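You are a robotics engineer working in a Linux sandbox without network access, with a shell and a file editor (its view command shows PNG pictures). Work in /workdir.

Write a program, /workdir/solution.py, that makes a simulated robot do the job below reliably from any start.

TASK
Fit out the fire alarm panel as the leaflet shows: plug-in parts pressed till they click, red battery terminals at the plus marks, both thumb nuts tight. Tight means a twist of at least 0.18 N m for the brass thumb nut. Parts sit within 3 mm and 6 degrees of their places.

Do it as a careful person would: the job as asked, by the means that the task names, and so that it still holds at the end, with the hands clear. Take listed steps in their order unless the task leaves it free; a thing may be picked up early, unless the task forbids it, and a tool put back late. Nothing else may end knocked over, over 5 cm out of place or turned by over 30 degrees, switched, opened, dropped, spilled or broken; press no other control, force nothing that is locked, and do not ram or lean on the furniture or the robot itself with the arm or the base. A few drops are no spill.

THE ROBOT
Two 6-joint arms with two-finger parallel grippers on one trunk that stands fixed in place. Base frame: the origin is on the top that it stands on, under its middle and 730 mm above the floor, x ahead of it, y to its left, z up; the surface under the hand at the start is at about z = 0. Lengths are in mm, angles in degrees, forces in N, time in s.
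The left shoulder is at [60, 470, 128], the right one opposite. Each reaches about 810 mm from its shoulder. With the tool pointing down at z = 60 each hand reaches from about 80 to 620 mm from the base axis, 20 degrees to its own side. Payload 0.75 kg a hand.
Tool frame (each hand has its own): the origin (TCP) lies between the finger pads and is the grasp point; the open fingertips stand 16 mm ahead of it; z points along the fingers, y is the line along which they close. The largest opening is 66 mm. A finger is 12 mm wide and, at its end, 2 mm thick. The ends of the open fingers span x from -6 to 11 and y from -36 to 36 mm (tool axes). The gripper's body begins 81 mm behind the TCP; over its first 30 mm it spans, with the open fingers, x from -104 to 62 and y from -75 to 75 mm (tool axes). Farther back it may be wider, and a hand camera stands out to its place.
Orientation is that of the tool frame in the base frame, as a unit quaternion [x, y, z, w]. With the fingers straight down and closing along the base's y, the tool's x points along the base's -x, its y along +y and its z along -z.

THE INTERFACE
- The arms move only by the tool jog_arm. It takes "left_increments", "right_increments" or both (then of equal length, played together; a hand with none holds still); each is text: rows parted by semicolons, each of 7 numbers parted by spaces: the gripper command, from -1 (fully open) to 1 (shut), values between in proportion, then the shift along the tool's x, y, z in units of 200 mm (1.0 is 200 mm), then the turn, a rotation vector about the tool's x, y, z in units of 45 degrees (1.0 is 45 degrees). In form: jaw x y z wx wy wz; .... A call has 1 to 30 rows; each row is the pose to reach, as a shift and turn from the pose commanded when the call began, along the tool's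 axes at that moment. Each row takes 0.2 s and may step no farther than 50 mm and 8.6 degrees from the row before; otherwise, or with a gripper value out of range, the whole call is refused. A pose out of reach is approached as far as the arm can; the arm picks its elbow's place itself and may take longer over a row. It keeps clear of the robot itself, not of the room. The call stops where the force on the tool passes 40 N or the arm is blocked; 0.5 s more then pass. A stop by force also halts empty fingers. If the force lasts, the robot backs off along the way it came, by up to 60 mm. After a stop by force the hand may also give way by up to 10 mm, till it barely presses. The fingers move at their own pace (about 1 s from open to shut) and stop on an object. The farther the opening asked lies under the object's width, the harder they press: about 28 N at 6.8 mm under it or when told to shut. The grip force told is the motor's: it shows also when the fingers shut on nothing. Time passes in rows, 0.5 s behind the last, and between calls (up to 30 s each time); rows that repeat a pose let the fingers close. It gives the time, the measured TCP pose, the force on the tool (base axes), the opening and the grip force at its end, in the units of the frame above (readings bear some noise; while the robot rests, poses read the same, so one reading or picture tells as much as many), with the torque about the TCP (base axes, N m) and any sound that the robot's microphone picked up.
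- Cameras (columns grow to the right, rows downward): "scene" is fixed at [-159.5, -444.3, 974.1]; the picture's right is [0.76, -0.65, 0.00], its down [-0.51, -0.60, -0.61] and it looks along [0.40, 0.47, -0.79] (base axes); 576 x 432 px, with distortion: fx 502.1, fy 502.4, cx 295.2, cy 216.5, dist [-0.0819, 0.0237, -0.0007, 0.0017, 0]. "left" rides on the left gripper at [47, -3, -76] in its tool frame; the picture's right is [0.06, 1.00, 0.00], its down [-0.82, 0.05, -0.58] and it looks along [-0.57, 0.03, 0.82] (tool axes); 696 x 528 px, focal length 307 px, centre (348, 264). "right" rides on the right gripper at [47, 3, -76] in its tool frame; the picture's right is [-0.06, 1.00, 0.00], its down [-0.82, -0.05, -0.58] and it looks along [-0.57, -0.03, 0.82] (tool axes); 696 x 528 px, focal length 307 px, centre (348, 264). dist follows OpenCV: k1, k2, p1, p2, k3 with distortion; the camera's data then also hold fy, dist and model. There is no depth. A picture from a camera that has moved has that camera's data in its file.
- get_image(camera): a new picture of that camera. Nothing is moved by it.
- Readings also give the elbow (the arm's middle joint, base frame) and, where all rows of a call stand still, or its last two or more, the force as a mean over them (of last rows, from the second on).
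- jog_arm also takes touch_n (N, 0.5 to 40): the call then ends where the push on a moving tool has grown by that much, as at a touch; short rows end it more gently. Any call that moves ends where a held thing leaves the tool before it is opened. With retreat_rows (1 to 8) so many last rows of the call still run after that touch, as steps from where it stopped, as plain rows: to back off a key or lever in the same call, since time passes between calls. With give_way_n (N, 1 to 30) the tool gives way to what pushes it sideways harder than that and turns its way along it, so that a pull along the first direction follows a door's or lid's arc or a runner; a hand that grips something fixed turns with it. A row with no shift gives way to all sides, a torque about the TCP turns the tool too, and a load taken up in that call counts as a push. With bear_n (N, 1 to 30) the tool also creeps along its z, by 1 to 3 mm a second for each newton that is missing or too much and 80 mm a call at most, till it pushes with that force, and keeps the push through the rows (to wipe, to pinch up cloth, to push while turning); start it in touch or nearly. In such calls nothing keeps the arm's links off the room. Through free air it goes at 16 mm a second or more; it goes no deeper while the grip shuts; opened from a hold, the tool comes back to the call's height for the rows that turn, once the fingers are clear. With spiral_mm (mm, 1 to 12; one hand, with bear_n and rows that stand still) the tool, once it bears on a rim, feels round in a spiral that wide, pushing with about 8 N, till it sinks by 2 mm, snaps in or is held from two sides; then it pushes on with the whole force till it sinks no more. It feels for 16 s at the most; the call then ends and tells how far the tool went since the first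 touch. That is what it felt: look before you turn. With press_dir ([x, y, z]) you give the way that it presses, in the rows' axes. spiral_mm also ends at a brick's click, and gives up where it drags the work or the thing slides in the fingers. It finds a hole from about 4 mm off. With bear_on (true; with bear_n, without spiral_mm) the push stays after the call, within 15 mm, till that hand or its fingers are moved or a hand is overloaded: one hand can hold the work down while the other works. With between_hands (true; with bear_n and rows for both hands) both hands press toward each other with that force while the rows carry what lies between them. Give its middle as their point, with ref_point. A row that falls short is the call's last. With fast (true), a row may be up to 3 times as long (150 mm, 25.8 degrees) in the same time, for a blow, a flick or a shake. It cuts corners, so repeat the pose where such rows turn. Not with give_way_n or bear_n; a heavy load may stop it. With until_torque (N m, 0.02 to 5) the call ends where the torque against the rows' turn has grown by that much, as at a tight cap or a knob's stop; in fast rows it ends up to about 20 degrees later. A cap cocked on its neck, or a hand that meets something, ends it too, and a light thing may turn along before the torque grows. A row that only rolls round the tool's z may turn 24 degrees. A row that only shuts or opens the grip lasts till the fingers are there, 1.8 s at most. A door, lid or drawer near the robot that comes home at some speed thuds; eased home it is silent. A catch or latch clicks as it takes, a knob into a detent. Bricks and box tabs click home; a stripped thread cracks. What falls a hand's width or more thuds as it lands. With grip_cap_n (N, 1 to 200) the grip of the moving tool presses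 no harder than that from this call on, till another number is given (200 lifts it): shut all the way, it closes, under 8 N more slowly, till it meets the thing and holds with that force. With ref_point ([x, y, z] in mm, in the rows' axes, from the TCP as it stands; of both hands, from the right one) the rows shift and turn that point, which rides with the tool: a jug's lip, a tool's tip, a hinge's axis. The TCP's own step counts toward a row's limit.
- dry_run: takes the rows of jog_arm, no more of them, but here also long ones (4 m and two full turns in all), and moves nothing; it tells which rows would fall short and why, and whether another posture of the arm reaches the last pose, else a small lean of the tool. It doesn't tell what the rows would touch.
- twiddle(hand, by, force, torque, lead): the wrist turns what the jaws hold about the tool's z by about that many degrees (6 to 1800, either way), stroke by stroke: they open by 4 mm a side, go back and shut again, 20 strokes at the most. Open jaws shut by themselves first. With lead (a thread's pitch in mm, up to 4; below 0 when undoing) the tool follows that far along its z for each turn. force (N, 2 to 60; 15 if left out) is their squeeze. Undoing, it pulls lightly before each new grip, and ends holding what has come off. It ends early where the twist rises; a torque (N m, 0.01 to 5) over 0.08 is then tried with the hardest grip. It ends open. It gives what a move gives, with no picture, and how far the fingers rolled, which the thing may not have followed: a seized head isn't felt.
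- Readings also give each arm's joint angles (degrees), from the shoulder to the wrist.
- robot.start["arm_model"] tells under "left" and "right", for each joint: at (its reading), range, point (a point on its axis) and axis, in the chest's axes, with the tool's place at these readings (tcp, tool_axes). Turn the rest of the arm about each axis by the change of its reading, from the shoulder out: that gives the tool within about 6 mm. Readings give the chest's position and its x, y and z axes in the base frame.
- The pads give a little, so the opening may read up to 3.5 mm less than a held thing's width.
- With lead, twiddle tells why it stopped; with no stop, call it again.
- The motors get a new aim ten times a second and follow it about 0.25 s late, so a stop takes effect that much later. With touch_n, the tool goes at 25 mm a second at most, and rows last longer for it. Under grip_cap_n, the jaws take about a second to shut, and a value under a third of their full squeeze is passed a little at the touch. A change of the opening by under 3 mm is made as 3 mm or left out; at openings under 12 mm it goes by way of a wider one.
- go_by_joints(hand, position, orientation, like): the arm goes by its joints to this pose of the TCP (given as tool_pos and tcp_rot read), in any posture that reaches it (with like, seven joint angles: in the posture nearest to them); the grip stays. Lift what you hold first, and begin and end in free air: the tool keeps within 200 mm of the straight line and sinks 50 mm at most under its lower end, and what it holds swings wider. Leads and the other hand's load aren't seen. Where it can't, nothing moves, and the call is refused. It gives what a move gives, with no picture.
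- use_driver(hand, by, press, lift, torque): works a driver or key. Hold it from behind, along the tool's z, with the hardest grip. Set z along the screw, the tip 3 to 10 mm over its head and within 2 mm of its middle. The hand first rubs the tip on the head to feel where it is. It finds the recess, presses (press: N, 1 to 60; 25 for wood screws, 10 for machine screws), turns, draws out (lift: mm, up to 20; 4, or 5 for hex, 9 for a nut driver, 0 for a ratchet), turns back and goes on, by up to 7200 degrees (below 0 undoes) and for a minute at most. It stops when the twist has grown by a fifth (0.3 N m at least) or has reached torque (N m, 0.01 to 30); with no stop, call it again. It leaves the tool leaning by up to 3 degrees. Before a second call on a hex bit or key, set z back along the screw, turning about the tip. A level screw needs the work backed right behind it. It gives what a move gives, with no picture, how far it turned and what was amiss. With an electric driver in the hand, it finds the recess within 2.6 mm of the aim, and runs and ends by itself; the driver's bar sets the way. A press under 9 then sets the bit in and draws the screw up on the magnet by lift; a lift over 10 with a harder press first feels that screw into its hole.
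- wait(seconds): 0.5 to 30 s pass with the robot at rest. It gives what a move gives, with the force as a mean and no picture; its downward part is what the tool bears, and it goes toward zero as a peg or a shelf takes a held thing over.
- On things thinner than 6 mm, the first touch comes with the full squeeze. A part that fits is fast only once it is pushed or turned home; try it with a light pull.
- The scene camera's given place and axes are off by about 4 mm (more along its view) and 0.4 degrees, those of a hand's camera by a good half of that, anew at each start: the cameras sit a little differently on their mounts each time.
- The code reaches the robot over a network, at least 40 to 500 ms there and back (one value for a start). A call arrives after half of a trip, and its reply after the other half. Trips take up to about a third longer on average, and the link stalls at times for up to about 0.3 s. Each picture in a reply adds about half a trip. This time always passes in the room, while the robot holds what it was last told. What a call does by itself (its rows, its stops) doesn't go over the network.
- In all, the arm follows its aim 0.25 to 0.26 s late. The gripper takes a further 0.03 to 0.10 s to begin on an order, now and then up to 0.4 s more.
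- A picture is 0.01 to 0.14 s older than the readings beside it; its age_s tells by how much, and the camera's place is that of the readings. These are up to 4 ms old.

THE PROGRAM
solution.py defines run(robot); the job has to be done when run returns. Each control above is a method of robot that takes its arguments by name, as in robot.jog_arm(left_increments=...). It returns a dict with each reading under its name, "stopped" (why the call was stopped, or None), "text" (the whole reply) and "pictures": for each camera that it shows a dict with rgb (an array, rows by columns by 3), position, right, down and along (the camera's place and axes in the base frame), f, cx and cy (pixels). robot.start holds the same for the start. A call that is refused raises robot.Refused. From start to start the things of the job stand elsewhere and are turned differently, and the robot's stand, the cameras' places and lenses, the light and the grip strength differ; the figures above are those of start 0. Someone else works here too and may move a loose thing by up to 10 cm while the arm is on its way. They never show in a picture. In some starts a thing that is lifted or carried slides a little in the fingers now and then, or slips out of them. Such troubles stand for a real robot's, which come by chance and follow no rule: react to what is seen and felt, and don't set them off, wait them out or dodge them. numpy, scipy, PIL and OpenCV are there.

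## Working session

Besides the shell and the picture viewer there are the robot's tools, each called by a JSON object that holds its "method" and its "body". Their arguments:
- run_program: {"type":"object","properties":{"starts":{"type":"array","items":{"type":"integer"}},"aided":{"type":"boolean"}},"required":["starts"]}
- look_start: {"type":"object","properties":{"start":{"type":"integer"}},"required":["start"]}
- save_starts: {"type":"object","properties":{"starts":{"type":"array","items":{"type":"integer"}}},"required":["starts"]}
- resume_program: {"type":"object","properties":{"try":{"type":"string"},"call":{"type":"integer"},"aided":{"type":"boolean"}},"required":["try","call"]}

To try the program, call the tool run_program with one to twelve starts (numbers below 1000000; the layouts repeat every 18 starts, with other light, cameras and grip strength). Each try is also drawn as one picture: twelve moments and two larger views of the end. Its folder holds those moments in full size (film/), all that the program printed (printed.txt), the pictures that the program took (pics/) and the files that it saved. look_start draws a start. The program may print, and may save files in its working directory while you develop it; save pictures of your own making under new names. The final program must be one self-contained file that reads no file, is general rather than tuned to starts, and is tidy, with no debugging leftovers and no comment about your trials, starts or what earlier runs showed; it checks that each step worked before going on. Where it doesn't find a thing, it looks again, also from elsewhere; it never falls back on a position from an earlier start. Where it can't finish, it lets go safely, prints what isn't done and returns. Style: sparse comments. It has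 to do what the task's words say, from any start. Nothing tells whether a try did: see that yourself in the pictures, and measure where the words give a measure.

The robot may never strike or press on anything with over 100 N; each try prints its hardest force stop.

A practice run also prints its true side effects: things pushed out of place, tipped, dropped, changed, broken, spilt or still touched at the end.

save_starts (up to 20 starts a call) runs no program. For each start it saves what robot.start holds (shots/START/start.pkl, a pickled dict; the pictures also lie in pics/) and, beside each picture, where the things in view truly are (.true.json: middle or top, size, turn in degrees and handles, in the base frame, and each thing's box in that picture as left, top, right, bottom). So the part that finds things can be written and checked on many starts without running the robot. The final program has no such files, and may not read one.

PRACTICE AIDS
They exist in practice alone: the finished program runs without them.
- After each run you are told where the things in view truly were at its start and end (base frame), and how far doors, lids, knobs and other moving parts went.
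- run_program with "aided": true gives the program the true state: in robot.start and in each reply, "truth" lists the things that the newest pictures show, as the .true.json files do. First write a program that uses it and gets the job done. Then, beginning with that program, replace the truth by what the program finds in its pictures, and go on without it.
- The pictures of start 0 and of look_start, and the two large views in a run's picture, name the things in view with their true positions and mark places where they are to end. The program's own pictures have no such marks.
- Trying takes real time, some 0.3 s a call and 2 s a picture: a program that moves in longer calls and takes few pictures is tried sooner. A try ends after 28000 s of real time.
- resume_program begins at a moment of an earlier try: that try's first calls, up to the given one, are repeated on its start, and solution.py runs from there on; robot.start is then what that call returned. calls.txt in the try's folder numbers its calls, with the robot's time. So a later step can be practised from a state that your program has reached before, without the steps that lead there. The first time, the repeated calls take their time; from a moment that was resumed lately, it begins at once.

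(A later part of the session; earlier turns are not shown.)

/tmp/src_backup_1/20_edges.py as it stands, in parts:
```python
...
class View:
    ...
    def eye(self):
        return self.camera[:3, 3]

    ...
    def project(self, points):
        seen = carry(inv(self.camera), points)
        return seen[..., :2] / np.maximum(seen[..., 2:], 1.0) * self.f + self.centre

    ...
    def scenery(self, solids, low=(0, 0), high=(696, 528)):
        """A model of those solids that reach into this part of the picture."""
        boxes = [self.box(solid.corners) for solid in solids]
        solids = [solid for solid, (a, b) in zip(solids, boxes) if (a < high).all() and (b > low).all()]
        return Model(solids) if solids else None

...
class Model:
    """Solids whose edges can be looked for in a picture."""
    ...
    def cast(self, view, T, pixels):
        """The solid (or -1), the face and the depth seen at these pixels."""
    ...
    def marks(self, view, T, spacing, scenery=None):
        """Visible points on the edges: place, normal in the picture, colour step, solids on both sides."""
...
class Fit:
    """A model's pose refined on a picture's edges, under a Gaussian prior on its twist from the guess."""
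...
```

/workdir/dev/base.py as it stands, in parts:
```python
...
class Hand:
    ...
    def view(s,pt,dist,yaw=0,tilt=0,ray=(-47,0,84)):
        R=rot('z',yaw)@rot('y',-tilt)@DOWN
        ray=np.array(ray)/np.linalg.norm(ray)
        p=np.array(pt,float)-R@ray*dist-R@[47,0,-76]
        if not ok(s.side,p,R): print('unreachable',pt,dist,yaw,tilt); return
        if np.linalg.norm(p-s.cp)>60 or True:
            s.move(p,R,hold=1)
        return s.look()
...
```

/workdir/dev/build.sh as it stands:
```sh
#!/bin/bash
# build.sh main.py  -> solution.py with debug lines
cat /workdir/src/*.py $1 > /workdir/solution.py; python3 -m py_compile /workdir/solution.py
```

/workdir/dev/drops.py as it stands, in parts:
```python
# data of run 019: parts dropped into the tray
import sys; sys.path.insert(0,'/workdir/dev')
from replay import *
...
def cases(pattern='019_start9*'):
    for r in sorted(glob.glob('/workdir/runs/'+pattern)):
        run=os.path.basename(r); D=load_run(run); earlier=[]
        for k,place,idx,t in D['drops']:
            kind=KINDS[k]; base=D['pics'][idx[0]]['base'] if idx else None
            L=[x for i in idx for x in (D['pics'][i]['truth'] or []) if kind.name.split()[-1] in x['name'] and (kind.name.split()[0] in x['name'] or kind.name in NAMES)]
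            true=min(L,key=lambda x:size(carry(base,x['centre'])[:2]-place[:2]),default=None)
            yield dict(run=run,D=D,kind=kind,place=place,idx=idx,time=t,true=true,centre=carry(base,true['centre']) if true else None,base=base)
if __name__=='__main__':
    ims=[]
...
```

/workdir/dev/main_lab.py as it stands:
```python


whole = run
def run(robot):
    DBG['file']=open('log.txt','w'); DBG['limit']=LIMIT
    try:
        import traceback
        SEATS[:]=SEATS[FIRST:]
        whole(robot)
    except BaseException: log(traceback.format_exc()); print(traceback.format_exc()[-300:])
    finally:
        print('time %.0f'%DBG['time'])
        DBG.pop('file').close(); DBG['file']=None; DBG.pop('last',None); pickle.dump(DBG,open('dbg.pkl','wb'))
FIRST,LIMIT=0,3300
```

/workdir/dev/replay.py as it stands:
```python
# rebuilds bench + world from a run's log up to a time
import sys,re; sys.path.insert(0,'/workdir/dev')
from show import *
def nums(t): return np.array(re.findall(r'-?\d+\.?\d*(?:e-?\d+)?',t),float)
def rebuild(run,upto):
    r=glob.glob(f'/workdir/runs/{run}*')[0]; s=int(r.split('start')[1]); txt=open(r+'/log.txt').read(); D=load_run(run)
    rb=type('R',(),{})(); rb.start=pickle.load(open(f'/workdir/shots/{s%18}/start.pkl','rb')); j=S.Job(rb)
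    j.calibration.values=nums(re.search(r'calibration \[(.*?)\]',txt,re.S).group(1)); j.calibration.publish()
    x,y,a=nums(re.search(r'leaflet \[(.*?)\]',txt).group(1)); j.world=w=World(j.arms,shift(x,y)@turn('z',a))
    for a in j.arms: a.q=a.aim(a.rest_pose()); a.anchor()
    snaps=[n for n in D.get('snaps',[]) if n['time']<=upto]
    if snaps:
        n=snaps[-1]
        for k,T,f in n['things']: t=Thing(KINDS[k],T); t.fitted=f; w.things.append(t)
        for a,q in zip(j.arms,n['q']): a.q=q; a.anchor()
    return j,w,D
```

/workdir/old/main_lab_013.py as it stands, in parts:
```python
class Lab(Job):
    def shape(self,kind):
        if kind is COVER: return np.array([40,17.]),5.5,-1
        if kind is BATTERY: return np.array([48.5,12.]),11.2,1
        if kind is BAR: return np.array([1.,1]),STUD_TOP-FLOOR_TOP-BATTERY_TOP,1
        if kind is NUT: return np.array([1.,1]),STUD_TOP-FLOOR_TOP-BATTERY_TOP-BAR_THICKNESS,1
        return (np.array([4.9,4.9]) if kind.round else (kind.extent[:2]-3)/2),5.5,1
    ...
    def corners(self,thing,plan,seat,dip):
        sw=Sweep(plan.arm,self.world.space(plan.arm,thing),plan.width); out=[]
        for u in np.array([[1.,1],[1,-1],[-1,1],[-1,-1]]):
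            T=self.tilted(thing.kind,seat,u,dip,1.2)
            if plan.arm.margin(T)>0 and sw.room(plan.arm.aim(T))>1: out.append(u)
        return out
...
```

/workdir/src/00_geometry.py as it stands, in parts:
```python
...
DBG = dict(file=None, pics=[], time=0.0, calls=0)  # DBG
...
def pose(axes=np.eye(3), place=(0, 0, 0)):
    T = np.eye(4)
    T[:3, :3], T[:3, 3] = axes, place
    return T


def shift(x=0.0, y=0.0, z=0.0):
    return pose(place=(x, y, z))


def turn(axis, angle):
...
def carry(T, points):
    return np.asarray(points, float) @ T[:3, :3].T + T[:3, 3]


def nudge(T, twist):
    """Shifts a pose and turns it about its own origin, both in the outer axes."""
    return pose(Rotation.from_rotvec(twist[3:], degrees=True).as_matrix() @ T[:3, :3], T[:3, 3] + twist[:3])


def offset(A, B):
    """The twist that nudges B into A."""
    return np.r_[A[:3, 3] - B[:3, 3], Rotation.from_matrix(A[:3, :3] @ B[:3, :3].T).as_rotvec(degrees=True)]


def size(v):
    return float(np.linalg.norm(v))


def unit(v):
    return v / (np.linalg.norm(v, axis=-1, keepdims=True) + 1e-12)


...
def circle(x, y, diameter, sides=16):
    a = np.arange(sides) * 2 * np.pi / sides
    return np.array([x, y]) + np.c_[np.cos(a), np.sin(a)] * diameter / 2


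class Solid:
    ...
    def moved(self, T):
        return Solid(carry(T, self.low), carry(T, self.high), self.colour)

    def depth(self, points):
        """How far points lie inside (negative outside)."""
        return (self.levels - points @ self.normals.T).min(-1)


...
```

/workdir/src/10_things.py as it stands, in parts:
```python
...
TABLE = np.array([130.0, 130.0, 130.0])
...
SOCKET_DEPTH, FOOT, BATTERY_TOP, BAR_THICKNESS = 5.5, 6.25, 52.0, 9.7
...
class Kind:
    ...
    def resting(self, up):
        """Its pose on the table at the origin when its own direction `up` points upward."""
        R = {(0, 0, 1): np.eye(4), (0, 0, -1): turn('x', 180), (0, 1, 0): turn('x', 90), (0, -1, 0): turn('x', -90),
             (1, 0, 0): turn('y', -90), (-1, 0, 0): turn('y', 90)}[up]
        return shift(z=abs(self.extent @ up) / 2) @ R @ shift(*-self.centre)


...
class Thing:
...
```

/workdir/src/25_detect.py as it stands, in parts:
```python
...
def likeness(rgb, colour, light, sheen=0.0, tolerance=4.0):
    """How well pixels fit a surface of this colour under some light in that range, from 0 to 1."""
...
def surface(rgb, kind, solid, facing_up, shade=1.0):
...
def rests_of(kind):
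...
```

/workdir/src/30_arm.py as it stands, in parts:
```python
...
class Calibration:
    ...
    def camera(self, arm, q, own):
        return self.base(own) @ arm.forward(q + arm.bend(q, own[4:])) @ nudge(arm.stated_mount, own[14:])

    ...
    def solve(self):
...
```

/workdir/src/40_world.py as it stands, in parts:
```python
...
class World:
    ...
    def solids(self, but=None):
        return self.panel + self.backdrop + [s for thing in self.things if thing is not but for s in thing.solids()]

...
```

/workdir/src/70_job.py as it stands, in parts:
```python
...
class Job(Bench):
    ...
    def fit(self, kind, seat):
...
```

View /tmp/m.png

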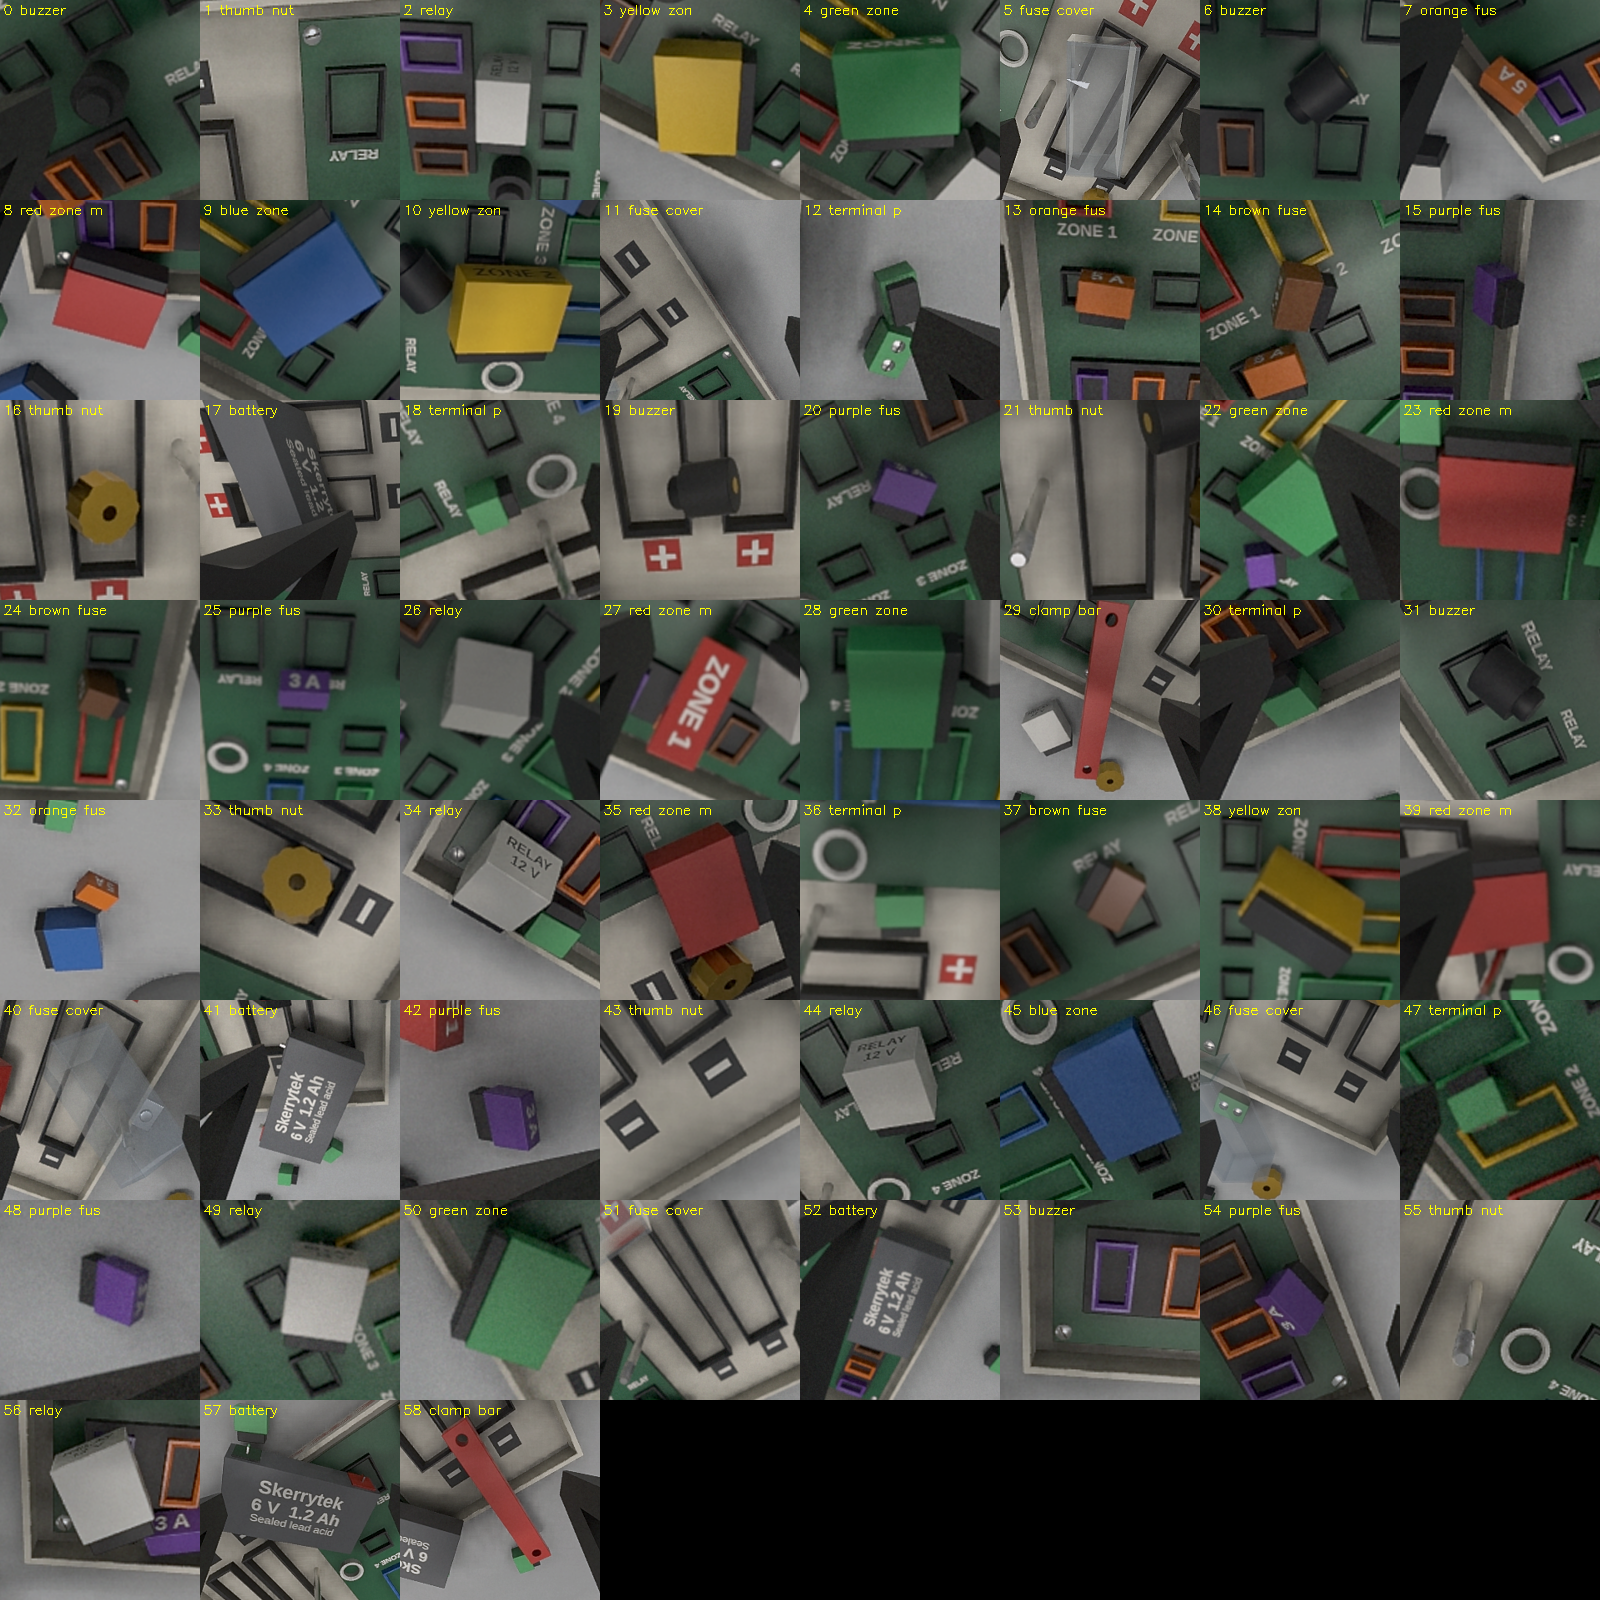

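```bash
cd /workdir && cat > src/28_askew.py <<'E'
# ---------------------------------------------------------------- parts that have fallen and lie askew

def skin(solid, count):
    """Points spread over a solid, with the normal at each and the area that it stands for."""
    span, middle, k = np.ptp(solid.corners, axis=0), solid.corners.mean(0), np.arange(count) + 0.5
    z, a = 1 - 2 * k / count, k * np.pi * (3 - np.sqrt(5))
    rays = np.c_[np.sqrt(1 - z * z) * np.cos(a), np.sqrt(1 - z * z) * np.sin(a), z] * span
    heights = solid.levels - solid.normals @ middle
    slants = rays @ solid.normals.T / heights
    face, reach = slants.argmax(1), 1 / slants.max(1)
    return middle + rays * reach[:, None], solid.normals[face], reach ** 3 * span.prod() * 4 * np.pi / count / heights[face]


class Evidence:
    """How much better a picture's pixels fit a kind's surfaces than the things that are known to stand there."""

    def __init__(self, view, kind, solids):
        self.view, self.kind, self.scenery = view, kind, view.scenery(solids)
        pixels = np.stack(np.meshgrid(np.arange(0, view.width, 2), np.arange(0, view.height, 2)), -1)
        solid, _, self.depth = map(np.array, zip(*(self.scenery.cast(view, np.eye(4), row) for row in pixels)))
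        palette, codes = np.unique([s.colour for s in self.scenery.solids] + [TABLE], axis=0, return_inverse=True)
        rgb, known = view.soft[::2, ::2], 0.35
        for code, colour in enumerate(palette):
            near = cv2.dilate((codes[solid] == code).astype(np.uint8), np.ones((3, 3), np.uint8))
            known = np.maximum(known, near * likeness(rgb, colour, (0.3, 1.2), 10, 5))
        self.shown = np.pad(view.free[::2, ::2][1:-1, 1:-1], 1)
        self.gains = []
        for solid in kind.solids[:1 + bool(kind.foot)]:
            side, top = (surface(rgb, kind, solid, up, 0.7) for up in (False, True))
            self.gains.append((np.array([side, np.maximum(side, top), top]) - known) * self.shown)

    def cells(self, points):
        """The row and column for each point, and whether it shows there."""
        column, row = np.moveaxis(np.clip(np.round(self.view.project(points) / 2), 0, np.array(self.depth.shape[::-1]) - 1).astype(int), -1, 0)
        return row, column, self.shown[row, column] & ((points - self.view.eye) @ self.view.camera[:3, 2] < self.depth[row, column] + 2)

    def near(self, points):
        """How much of the kind's colour shows round these points."""
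        row, column, shown = self.cells(points)
        return cv2.GaussianBlur(np.maximum(self.gains[0][1], -0.15), (0, 0), 0.2 * np.median(self.kind.extent))[row, column] * shown

    def score(self, skins, axes, centres):
        """For many poses, the area in view that looks right less that which looks wrong, and the area in view."""
        eyes = np.einsum('nij,ni->nj', axes, self.view.eye - centres)[:, None] + self.kind.centre
        gain = area = 0
        for gains, (points, normals, areas) in zip(self.gains, skins):
            row, column, shown = self.cells((points - self.kind.centre) @ axes.transpose(0, 2, 1) + centres[:, None])
            rays = unit(eyes - points)
            if gains is not self.gains[0]:
                shown &= self.kind.solids[0].depth(points + rays * (FOOT + 0.1 - points[:, 2:]) / np.maximum(rays[..., 2:], 0.01)) < 0
            weights = np.maximum((rays * normals).sum(2), 0) * areas * shown
            gain += (weights * gains[np.digitize(axes[:, 2] @ normals.T, (0.3, 0.9)), row, column]).sum(1)
            area += weights.sum(1)
        return np.array([gain, area])


def climb(evidence, skins, seed):
    """Poses of a part's middle near the seed, each improved by random steps till it explains the pictures; the best first."""
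    kind, dice = evidence[0].kind, np.random.default_rng(0)
    rests = np.array([(turn('z', yaw) @ kind.resting(up))[:3, :3] for up, span in rests_of(kind) for yaw in range(0, span, 10)])
    axes = np.r_[rests[dice.integers(len(rests), size=900)], Rotation.random(900, random_state=0).as_matrix()]
    centres, scores = np.tile(seed, (len(axes), 1)), np.full(len(axes), -np.inf)
    for scale, count in [(1, 1800)] + [(scale, 30) for scale in np.geomspace(0.8, 0.12, 12)]:
        best = np.argsort(-scores)[:count]
        axes, centres, scores, tries = axes[best], centres[best], scores[best], 1 if count > 30 else 30
        steps = dice.normal(size=(count * tries, 6)) * dice.uniform(0.2, 1, (count * tries, 1)) * scale
        new_axes = Rotation.from_rotvec(steps[:, 3:] * 16, degrees=True).as_matrix() @ axes.repeat(tries, 0)
        new_centres = centres.repeat(tries, 0) + steps[:, :3] * 0.12 * size(kind.extent)
        new = sum(view.score(skins, new_axes, new_centres)[0] for view in evidence)
        best = new.reshape(count, tries).argmax(1) + np.arange(count) * tries
        better = new[best] > scores
        axes[better], centres[better], scores[better] = (a[best[better]] for a in (new_axes, new_centres, new))
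    return [(scores[i], pose(axes[i], centres[i])) for i in np.argsort(-scores)]


def find_askew(views, kind, place, solids):
    """The part near that place, however it lies, or None."""
    evidence, found = [Evidence(view, kind, solids) for view in views], []
    skins = [skin(solid, count) for solid, count in zip(kind.solids, (260, 90) if kind.foot else (300,))]
    if kind.foot:
        skins = [tuple(a[other.depth(points[0]) < -0.2] for a in points) for points, other in zip(skins, kind.solids[1::-1])]
    run = np.arange(-150, 151, 4.0)
    grid = np.stack(np.meshgrid(run + place[0], run + place[1], np.arange(8, 75, 4.0)), -1).reshape(-1, 3)
    hints = np.sort([view.near(grid) for view in evidence], 0)[:2].sum(0)
    for _ in range(3):
        seed = grid[hints.argmax()]
        hints[np.linalg.norm(grid - seed, axis=1) < 0.6 * size(kind.extent)] = -9
        found += climb(evidence, skins, seed)[:6]
    found.sort(key=lambda item: -item[0])
    centred, fitted = Model([solid.moved(shift(*-kind.centre)) for solid in kind.solids]), []
    for _, start in found[:6]:
        T = start
        for reaches in ((4, 3), (2, 2)):
            fits = [Fit(centred, view.view, T, (2, 2, 2, 5, 5, 5), reaches, 3, view.scenery, any_edge) for view in evidence]
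            information = sum(fit.information for fit in fits) + np.diag(np.array([2, 2, 2, 5, 5, 5]) ** -2.0)
            T = nudge(T, np.linalg.solve(information, sum(fit.information @ offset(fit.pose, T) for fit in fits)))
        share = sum(fit.share * fit.count for fit in fits) / max(sum(fit.count for fit in fits), 1)
        gain, area = sum(view.score(skins, T[None, :3, :3], T[None, :3, 3]) for view in evidence)[:, 0]
        fitted.append((gain * share, gain / max(area, 1), share, area, T @ shift(*-kind.centre)))
    _, right, share, area, T = max(fitted, key=lambda item: item[0])
    DBG['askew'] = (right, share, area / skins[0][2].sum(), T, found[0][1] @ shift(*-kind.centre), evidence)  # DBG
    return Thing(kind, T)


E
cat > dev/t_askew.py <<'E'
import sys,time; sys.path.insert(0,'/workdir/dev')
from drops import *
from multiprocessing import Pool
C=list(cases())
def one(n):
    c=C[n]; j,w,D=rebuild(c['run'],c['time']+.1); vs=[vw(c['D']['pics'][i],'final') for i in c['idx']]; t0=time.time()
    kind=c['kind']; th=find_askew(vs,kind,c['place'],w.solids()); right,share,area,T,T0,ev=S.DBG['askew']; P=carry(T,kind.centre)
    err=None if c['centre'] is None else P-c['centre']
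    txt='%2d %-18s %s right %.2f share %.2f area %.2f err %s tilt %.0f/%s fit-moved %s %.1fs'%(n,kind.name,'ok' if th else '--',right,share,area,err,np.degrees(np.arccos(T[2,2])),c['true'] and c['true']['tilt'],np.array([size(carry(T0,kind.centre)-P),size(offset(T,T0)[3:])]),time.time()-t0)
    ims=[]
    for v,e in zip(vs,ev):
        u=v.project(P); R=45 if kind.extent[0]<40 else 65 if kind.extent[0]<60 else 120; k=80/R
        im=cv2.warpAffine(np.clip(v.image[...,::-1],0,255).astype(np.uint8),np.array([[k,0,80-u[0]*k],[0,k,80-u[1]*k]]),(160,160),flags=cv2.INTER_CUBIC)
        im=(255*(im/255)**.8).astype(np.uint8)
        for q in (v.project(carry(T,Model(kind.solids).marks(v,T,3.5/k*1.5)[0]))-u)*k+80: cv2.circle(im,tuple(np.round(q).astype(int)),0,(255,0,255) if 'red' not in kind.name and 'purple' not in kind.name else (0,255,255),-1)
        ims.append(im)
    im=np.hstack(ims); cv2.putText(im,'%d %s'%(n,'' if th else 'REJ'),(3,14),0,.5,(0,255,255),1)
    return txt,im,T
if __name__=='__main__':
    N=[int(a) for a in sys.argv[1:]] or range(len(C))
    with Pool(2) as p: R=p.map(one,N,1)
    for r in R: print(r[0])
    pickle.dump({n:r[2] for n,r in zip(N,R)},open('/tmp/askew.pkl','wb'))
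    ims=[r[1] for r in R]
    while len(ims)%3: ims.append(ims[0]*0)
    for k in range(0,len(ims),30): cv2.imwrite('/tmp/m%d.png'%(k//30),np.vstack([np.hstack(ims[i:i+3]) for i in range(k,min(k+30,len(ims)),3)]))
E
dev/build.sh dev/main_lab.py; export OMP_NUM_THREADS=1 OPENBLAS_NUM_THREADS=1; time python3 dev/t_askew.py
```

```text
 0 buzzer             ok right 0.48 share 0.47 area 0.86 err [ 2.33 -2.15 -1.29] tilt 149/180 fit-moved [ 3.51 21.37] 17.0s
 1 thumb nut          ok right 0.61 share 0.70 area 0.55 err None tilt 120/None fit-moved [ 0.44 67.82] 13.1s
 2 relay              ok right 0.55 share 0.46 area 0.91 err [ 2.99 -1.   -3.36] tilt 35/90 fit-moved [ 4.26 22.78] 13.3s
 3 yellow zone module ok right 0.59 share 0.98 area 1.06 err [ 2.4  -1.69  0.65] tilt 90/90 fit-moved [1.27 4.95] 14.1s
 4 green zone module  ok right 0.36 share 0.34 area 0.90 err [  3.99 -49.12 -16.01] tilt 56/90 fit-moved [  9.17 122.08] 14.0s
 5 fuse cover         ok right 0.03 share 0.51 area 0.12 err None tilt 134/None fit-moved [  9.47 173.6 ] 13.2s
 6 buzzer             ok right 0.51 share 0.68 area 0.89 err [ 3.88 -6.57 -1.94] tilt 124/91 fit-moved [0.21 1.99] 16.1s
 7 orange fuse        ok right 0.55 share 0.95 area 1.03 err [ 4.49 -7.35  1.04] tilt 61/59 fit-moved [ 1.16 13.49] 15.4s
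 8 red zone module    ok right 0.56 share 0.83 area 0.64 err [ 3.4  -5.82 -0.31] tilt 86/85 fit-moved [ 1.66 24.13] 15.0s
 9 blue zone module   ok right 0.61 share 0.93 area 1.08 err [ 3.39 -7.39  0.44] tilt 91/90 fit-moved [1.29 3.2 ] 14.1s
10 yellow zone module ok right 0.59 share 0.96 area 1.03 err [ 2.93 -7.32  0.14] tilt 91/91 fit-moved [2.96 4.94] 14.5s
11 fuse cover         ok right 0.03 share 0.67 area 0.05 err None tilt 47/None fit-moved [0.91 2.39] 11.6s
12 terminal plug      ok right 0.57 share 0.70 area 0.62 err [ 70.72 -33.16  -5.57] tilt 99/180 fit-moved [ 4.49 60.49] 14.3s
13 orange fuse        ok right 0.54 share 0.96 area 1.13 err [ 0.41 -1.97  0.69] tilt 91/90 fit-moved [ 0.88 28.88] 13.7s
14 brown fuse         ok right 0.55 share 0.94 area 1.19 err [ 0.35 -1.38  0.82] tilt 78/78 fit-moved [ 4.57 13.2 ] 11.9s
15 purple fuse        ok right 0.58 share 0.88 area 1.05 err [ 0.95 -1.83  0.42] tilt 144/145 fit-moved [ 0.62 12.42] 14.2s
16 thumb nut          ok right 0.62 share 0.52 area 0.81 err None tilt 33/None fit-moved [  4.59 172.51] 10.0s
17 battery            ok right 0.44 share 0.50 area 0.41 err [ 21.55  -7.24 -28.1 ] tilt 121/180 fit-moved [2.52 6.95] 12.9s
18 terminal plug      ok right 0.53 share 0.27 area 1.14 err [-8.48 32.46 -5.51] tilt 60/90 fit-moved [ 2.76 15.92] 12.0s
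19 buzzer             ok right 0.21 share 0.51 area 0.84 err [-3.35  0.62 -3.17] tilt 139/74 fit-moved [  1.37 106.14] 15.3s
20 purple fuse        ok right 0.59 share 0.93 area 1.13 err [-3.28  0.79  0.73] tilt 93/90 fit-moved [ 0.48 28.14] 12.5s
21 thumb nut          ok right 0.64 share 0.51 area 0.76 err None tilt 154/None fit-moved [  3.3  172.97] 10.4s
22 green zone module  ok right 0.35 share 0.35 area 1.05 err [-18.7   55.24   2.16] tilt 55/90 fit-moved [ 10.77 160.87] 12.6s
23 red zone module    ok right 0.58 share 0.95 area 1.08 err [-3.72  1.37  0.71] tilt 90/90 fit-moved [0.79 3.68] 14.5s
24 brown fuse         ok right 0.44 share 0.44 area 1.11 err [ 0.2   2.08 -6.89] tilt 61/90 fit-moved [ 2.23 40.86] 14.1s
25 purple fuse        ok right 0.53 share 0.95 area 1.05 err [-3.48  1.3  -1.69] tilt 65/63 fit-moved [ 2.35 17.58] 12.9s
26 relay              ok right 0.60 share 0.98 area 0.95 err [-4.22  0.62 -1.8 ] tilt 90/90 fit-moved [  9.6  108.62] 14.7s
27 red zone module    ok right 0.50 share 0.90 area 0.61 err [-3.45  1.29 -0.71] tilt 37/37 fit-moved [  1.34 173.96] 14.3s
28 green zone module  ok right 0.36 share 0.25 area 0.95 err [-19.26 -36.2  -14.67] tilt 62/91 fit-moved [ 5.24 40.33] 12.3s
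29 clamp bar          ok right 0.61 share 0.92 area 0.86 err [-3.55  0.66 -1.39] tilt 6/174 fit-moved [ 3.42 29.79] 14.2s
30 terminal plug      ok right 0.54 share 0.13 area 1.07 err [ 68.18 -87.4   -7.98] tilt 71/100 fit-moved [ 1.92 11.44] 12.9s
31 buzzer             ok right 0.38 share 0.95 area 0.84 err [ 5.49  3.09 -0.01] tilt 116/116 fit-moved [  4.19 105.07] 15.6s
32 orange fuse        ok right 0.48 share 0.97 area 0.67 err [ 4.23  4.66 -1.  ] tilt 91/90 fit-moved [ 2.02 11.72] 12.3s
33 thumb nut          ok right 0.63 share 0.89 area 0.81 err None tilt 34/None fit-moved [1.92 9.03] 12.9s
34 relay              ok right 0.52 share 0.50 area 0.98 err [ 8.17  6.98 -0.76] tilt 93/59 fit-moved [1.5  4.99] 14.2s
35 red zone module    ok right 0.59 share 0.96 area 1.03 err [ 5.22  2.51 -0.02] tilt 90/89 fit-moved [4.2  5.48] 12.9s
36 terminal plug      ok right 0.48 share 0.90 area 1.04 err [ 0.27 -5.65 -1.26] tilt 90/90 fit-moved [ 1.12 28.  ] 14.3s
37 brown fuse         ok right 0.50 share 0.83 area 1.10 err [ 0.82 -4.84 -0.99] tilt 91/90 fit-moved [ 0.8  36.88] 15.5s
38 yellow zone module ok right 0.48 share 0.48 area 0.76 err [ 4.51 -8.35 -4.64] tilt 159/167 fit-moved [1.29 7.13] 15.2s
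39 red zone module    ok right 0.57 share 0.90 area 0.79 err [ 0.13 -4.67 -0.42] tilt 91/90 fit-moved [12.76 28.61] 15.0s
40 fuse cover         ok right 0.20 share 0.46 area 0.28 err None tilt 92/None fit-moved [1.89 2.  ] 12.4s
41 battery            ok right 0.27 share 0.56 area 0.79 err [ 0.35 -7.83 -8.61] tilt 91/92 fit-moved [21.36 35.45] 12.4s
42 purple fuse        ok right 0.48 share 0.92 area 0.80 err [-7.01  0.04 -0.08] tilt 90/90 fit-moved [  4.75 179.79] 15.7s
43 thumb nut          ok right 0.61 share 0.91 area 0.68 err None tilt 21/None fit-moved [  3.19 178.87] 13.7s
44 relay              ok right 0.57 share 0.71 area 0.98 err [-6.1   0.4  -1.01] tilt 78/75 fit-moved [ 2.18 12.48] 15.0s
45 blue zone module   ok right 0.60 share 0.95 area 1.08 err [-5.72  0.76 -0.46] tilt 91/90 fit-moved [1.14 2.76] 12.3s
46 fuse cover         ok right 0.37 share 0.57 area 0.60 err None tilt 17/None fit-moved [ 18.09 172.9 ] 13.2s
47 terminal plug      ok right 0.54 share 0.51 area 1.03 err [-82.48  -4.62  -6.12] tilt 59/63 fit-moved [  3.66 172.07] 14.9s
48 purple fuse        ok right 0.45 share 0.99 area 0.79 err [ 7.88 -3.07 -1.44] tilt 91/90 fit-moved [0.89 3.58] 13.0s
49 relay              ok right 0.56 share 0.66 area 1.01 err [ 8.07 -4.16 -1.49] tilt 89/90 fit-moved [2.62 7.67] 12.1s
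50 green zone module  ok right 0.37 share 0.50 area 0.97 err [ 59.43  21.61 -19.03] tilt 62/95 fit-moved [0.76 2.92] 14.0s
51 fuse cover         ok right 0.09 share 0.47 area 0.19 err None tilt 84/None fit-moved [3.54 5.45] 11.5s
52 battery            ok right 0.47 share 0.56 area 0.41 err [ 1.44 -2.69 -7.07] tilt 93/90 fit-moved [9.02 6.45] 11.3s
53 buzzer             ok right 0.50 share 0.85 area 0.81 err None tilt 93/None fit-moved [ 5.62 76.51] 15.0s
54 purple fuse        ok right 0.54 share 0.93 area 1.13 err [ 1.77 -1.84 -0.21] tilt 51/50 fit-moved [1.38 7.2 ] 12.8s
55 thumb nut          ok right 0.58 share 0.65 area 0.53 err None tilt 142/None fit-moved [ 4.22 90.19] 11.7s
56 relay              ok right 0.55 share 0.56 area 0.99 err [ 2.42 -2.74 -1.27] tilt 91/90 fit-moved [12.47 22.13] 12.4s
57 battery            ok right 0.35 share 0.51 area 0.87 err [ 2.7  -4.08 -4.96] tilt 86/86 fit-moved [7.25 2.17] 14.1s
58 clamp bar          ok right 0.63 share 0.71 area 0.83 err [-2.38 -1.98  0.91] tilt 132/1 fit-moved [  1.91 174.75] 13.4s
real	6m49.722s
user	13m20.424s
sys	0m2.905s
```

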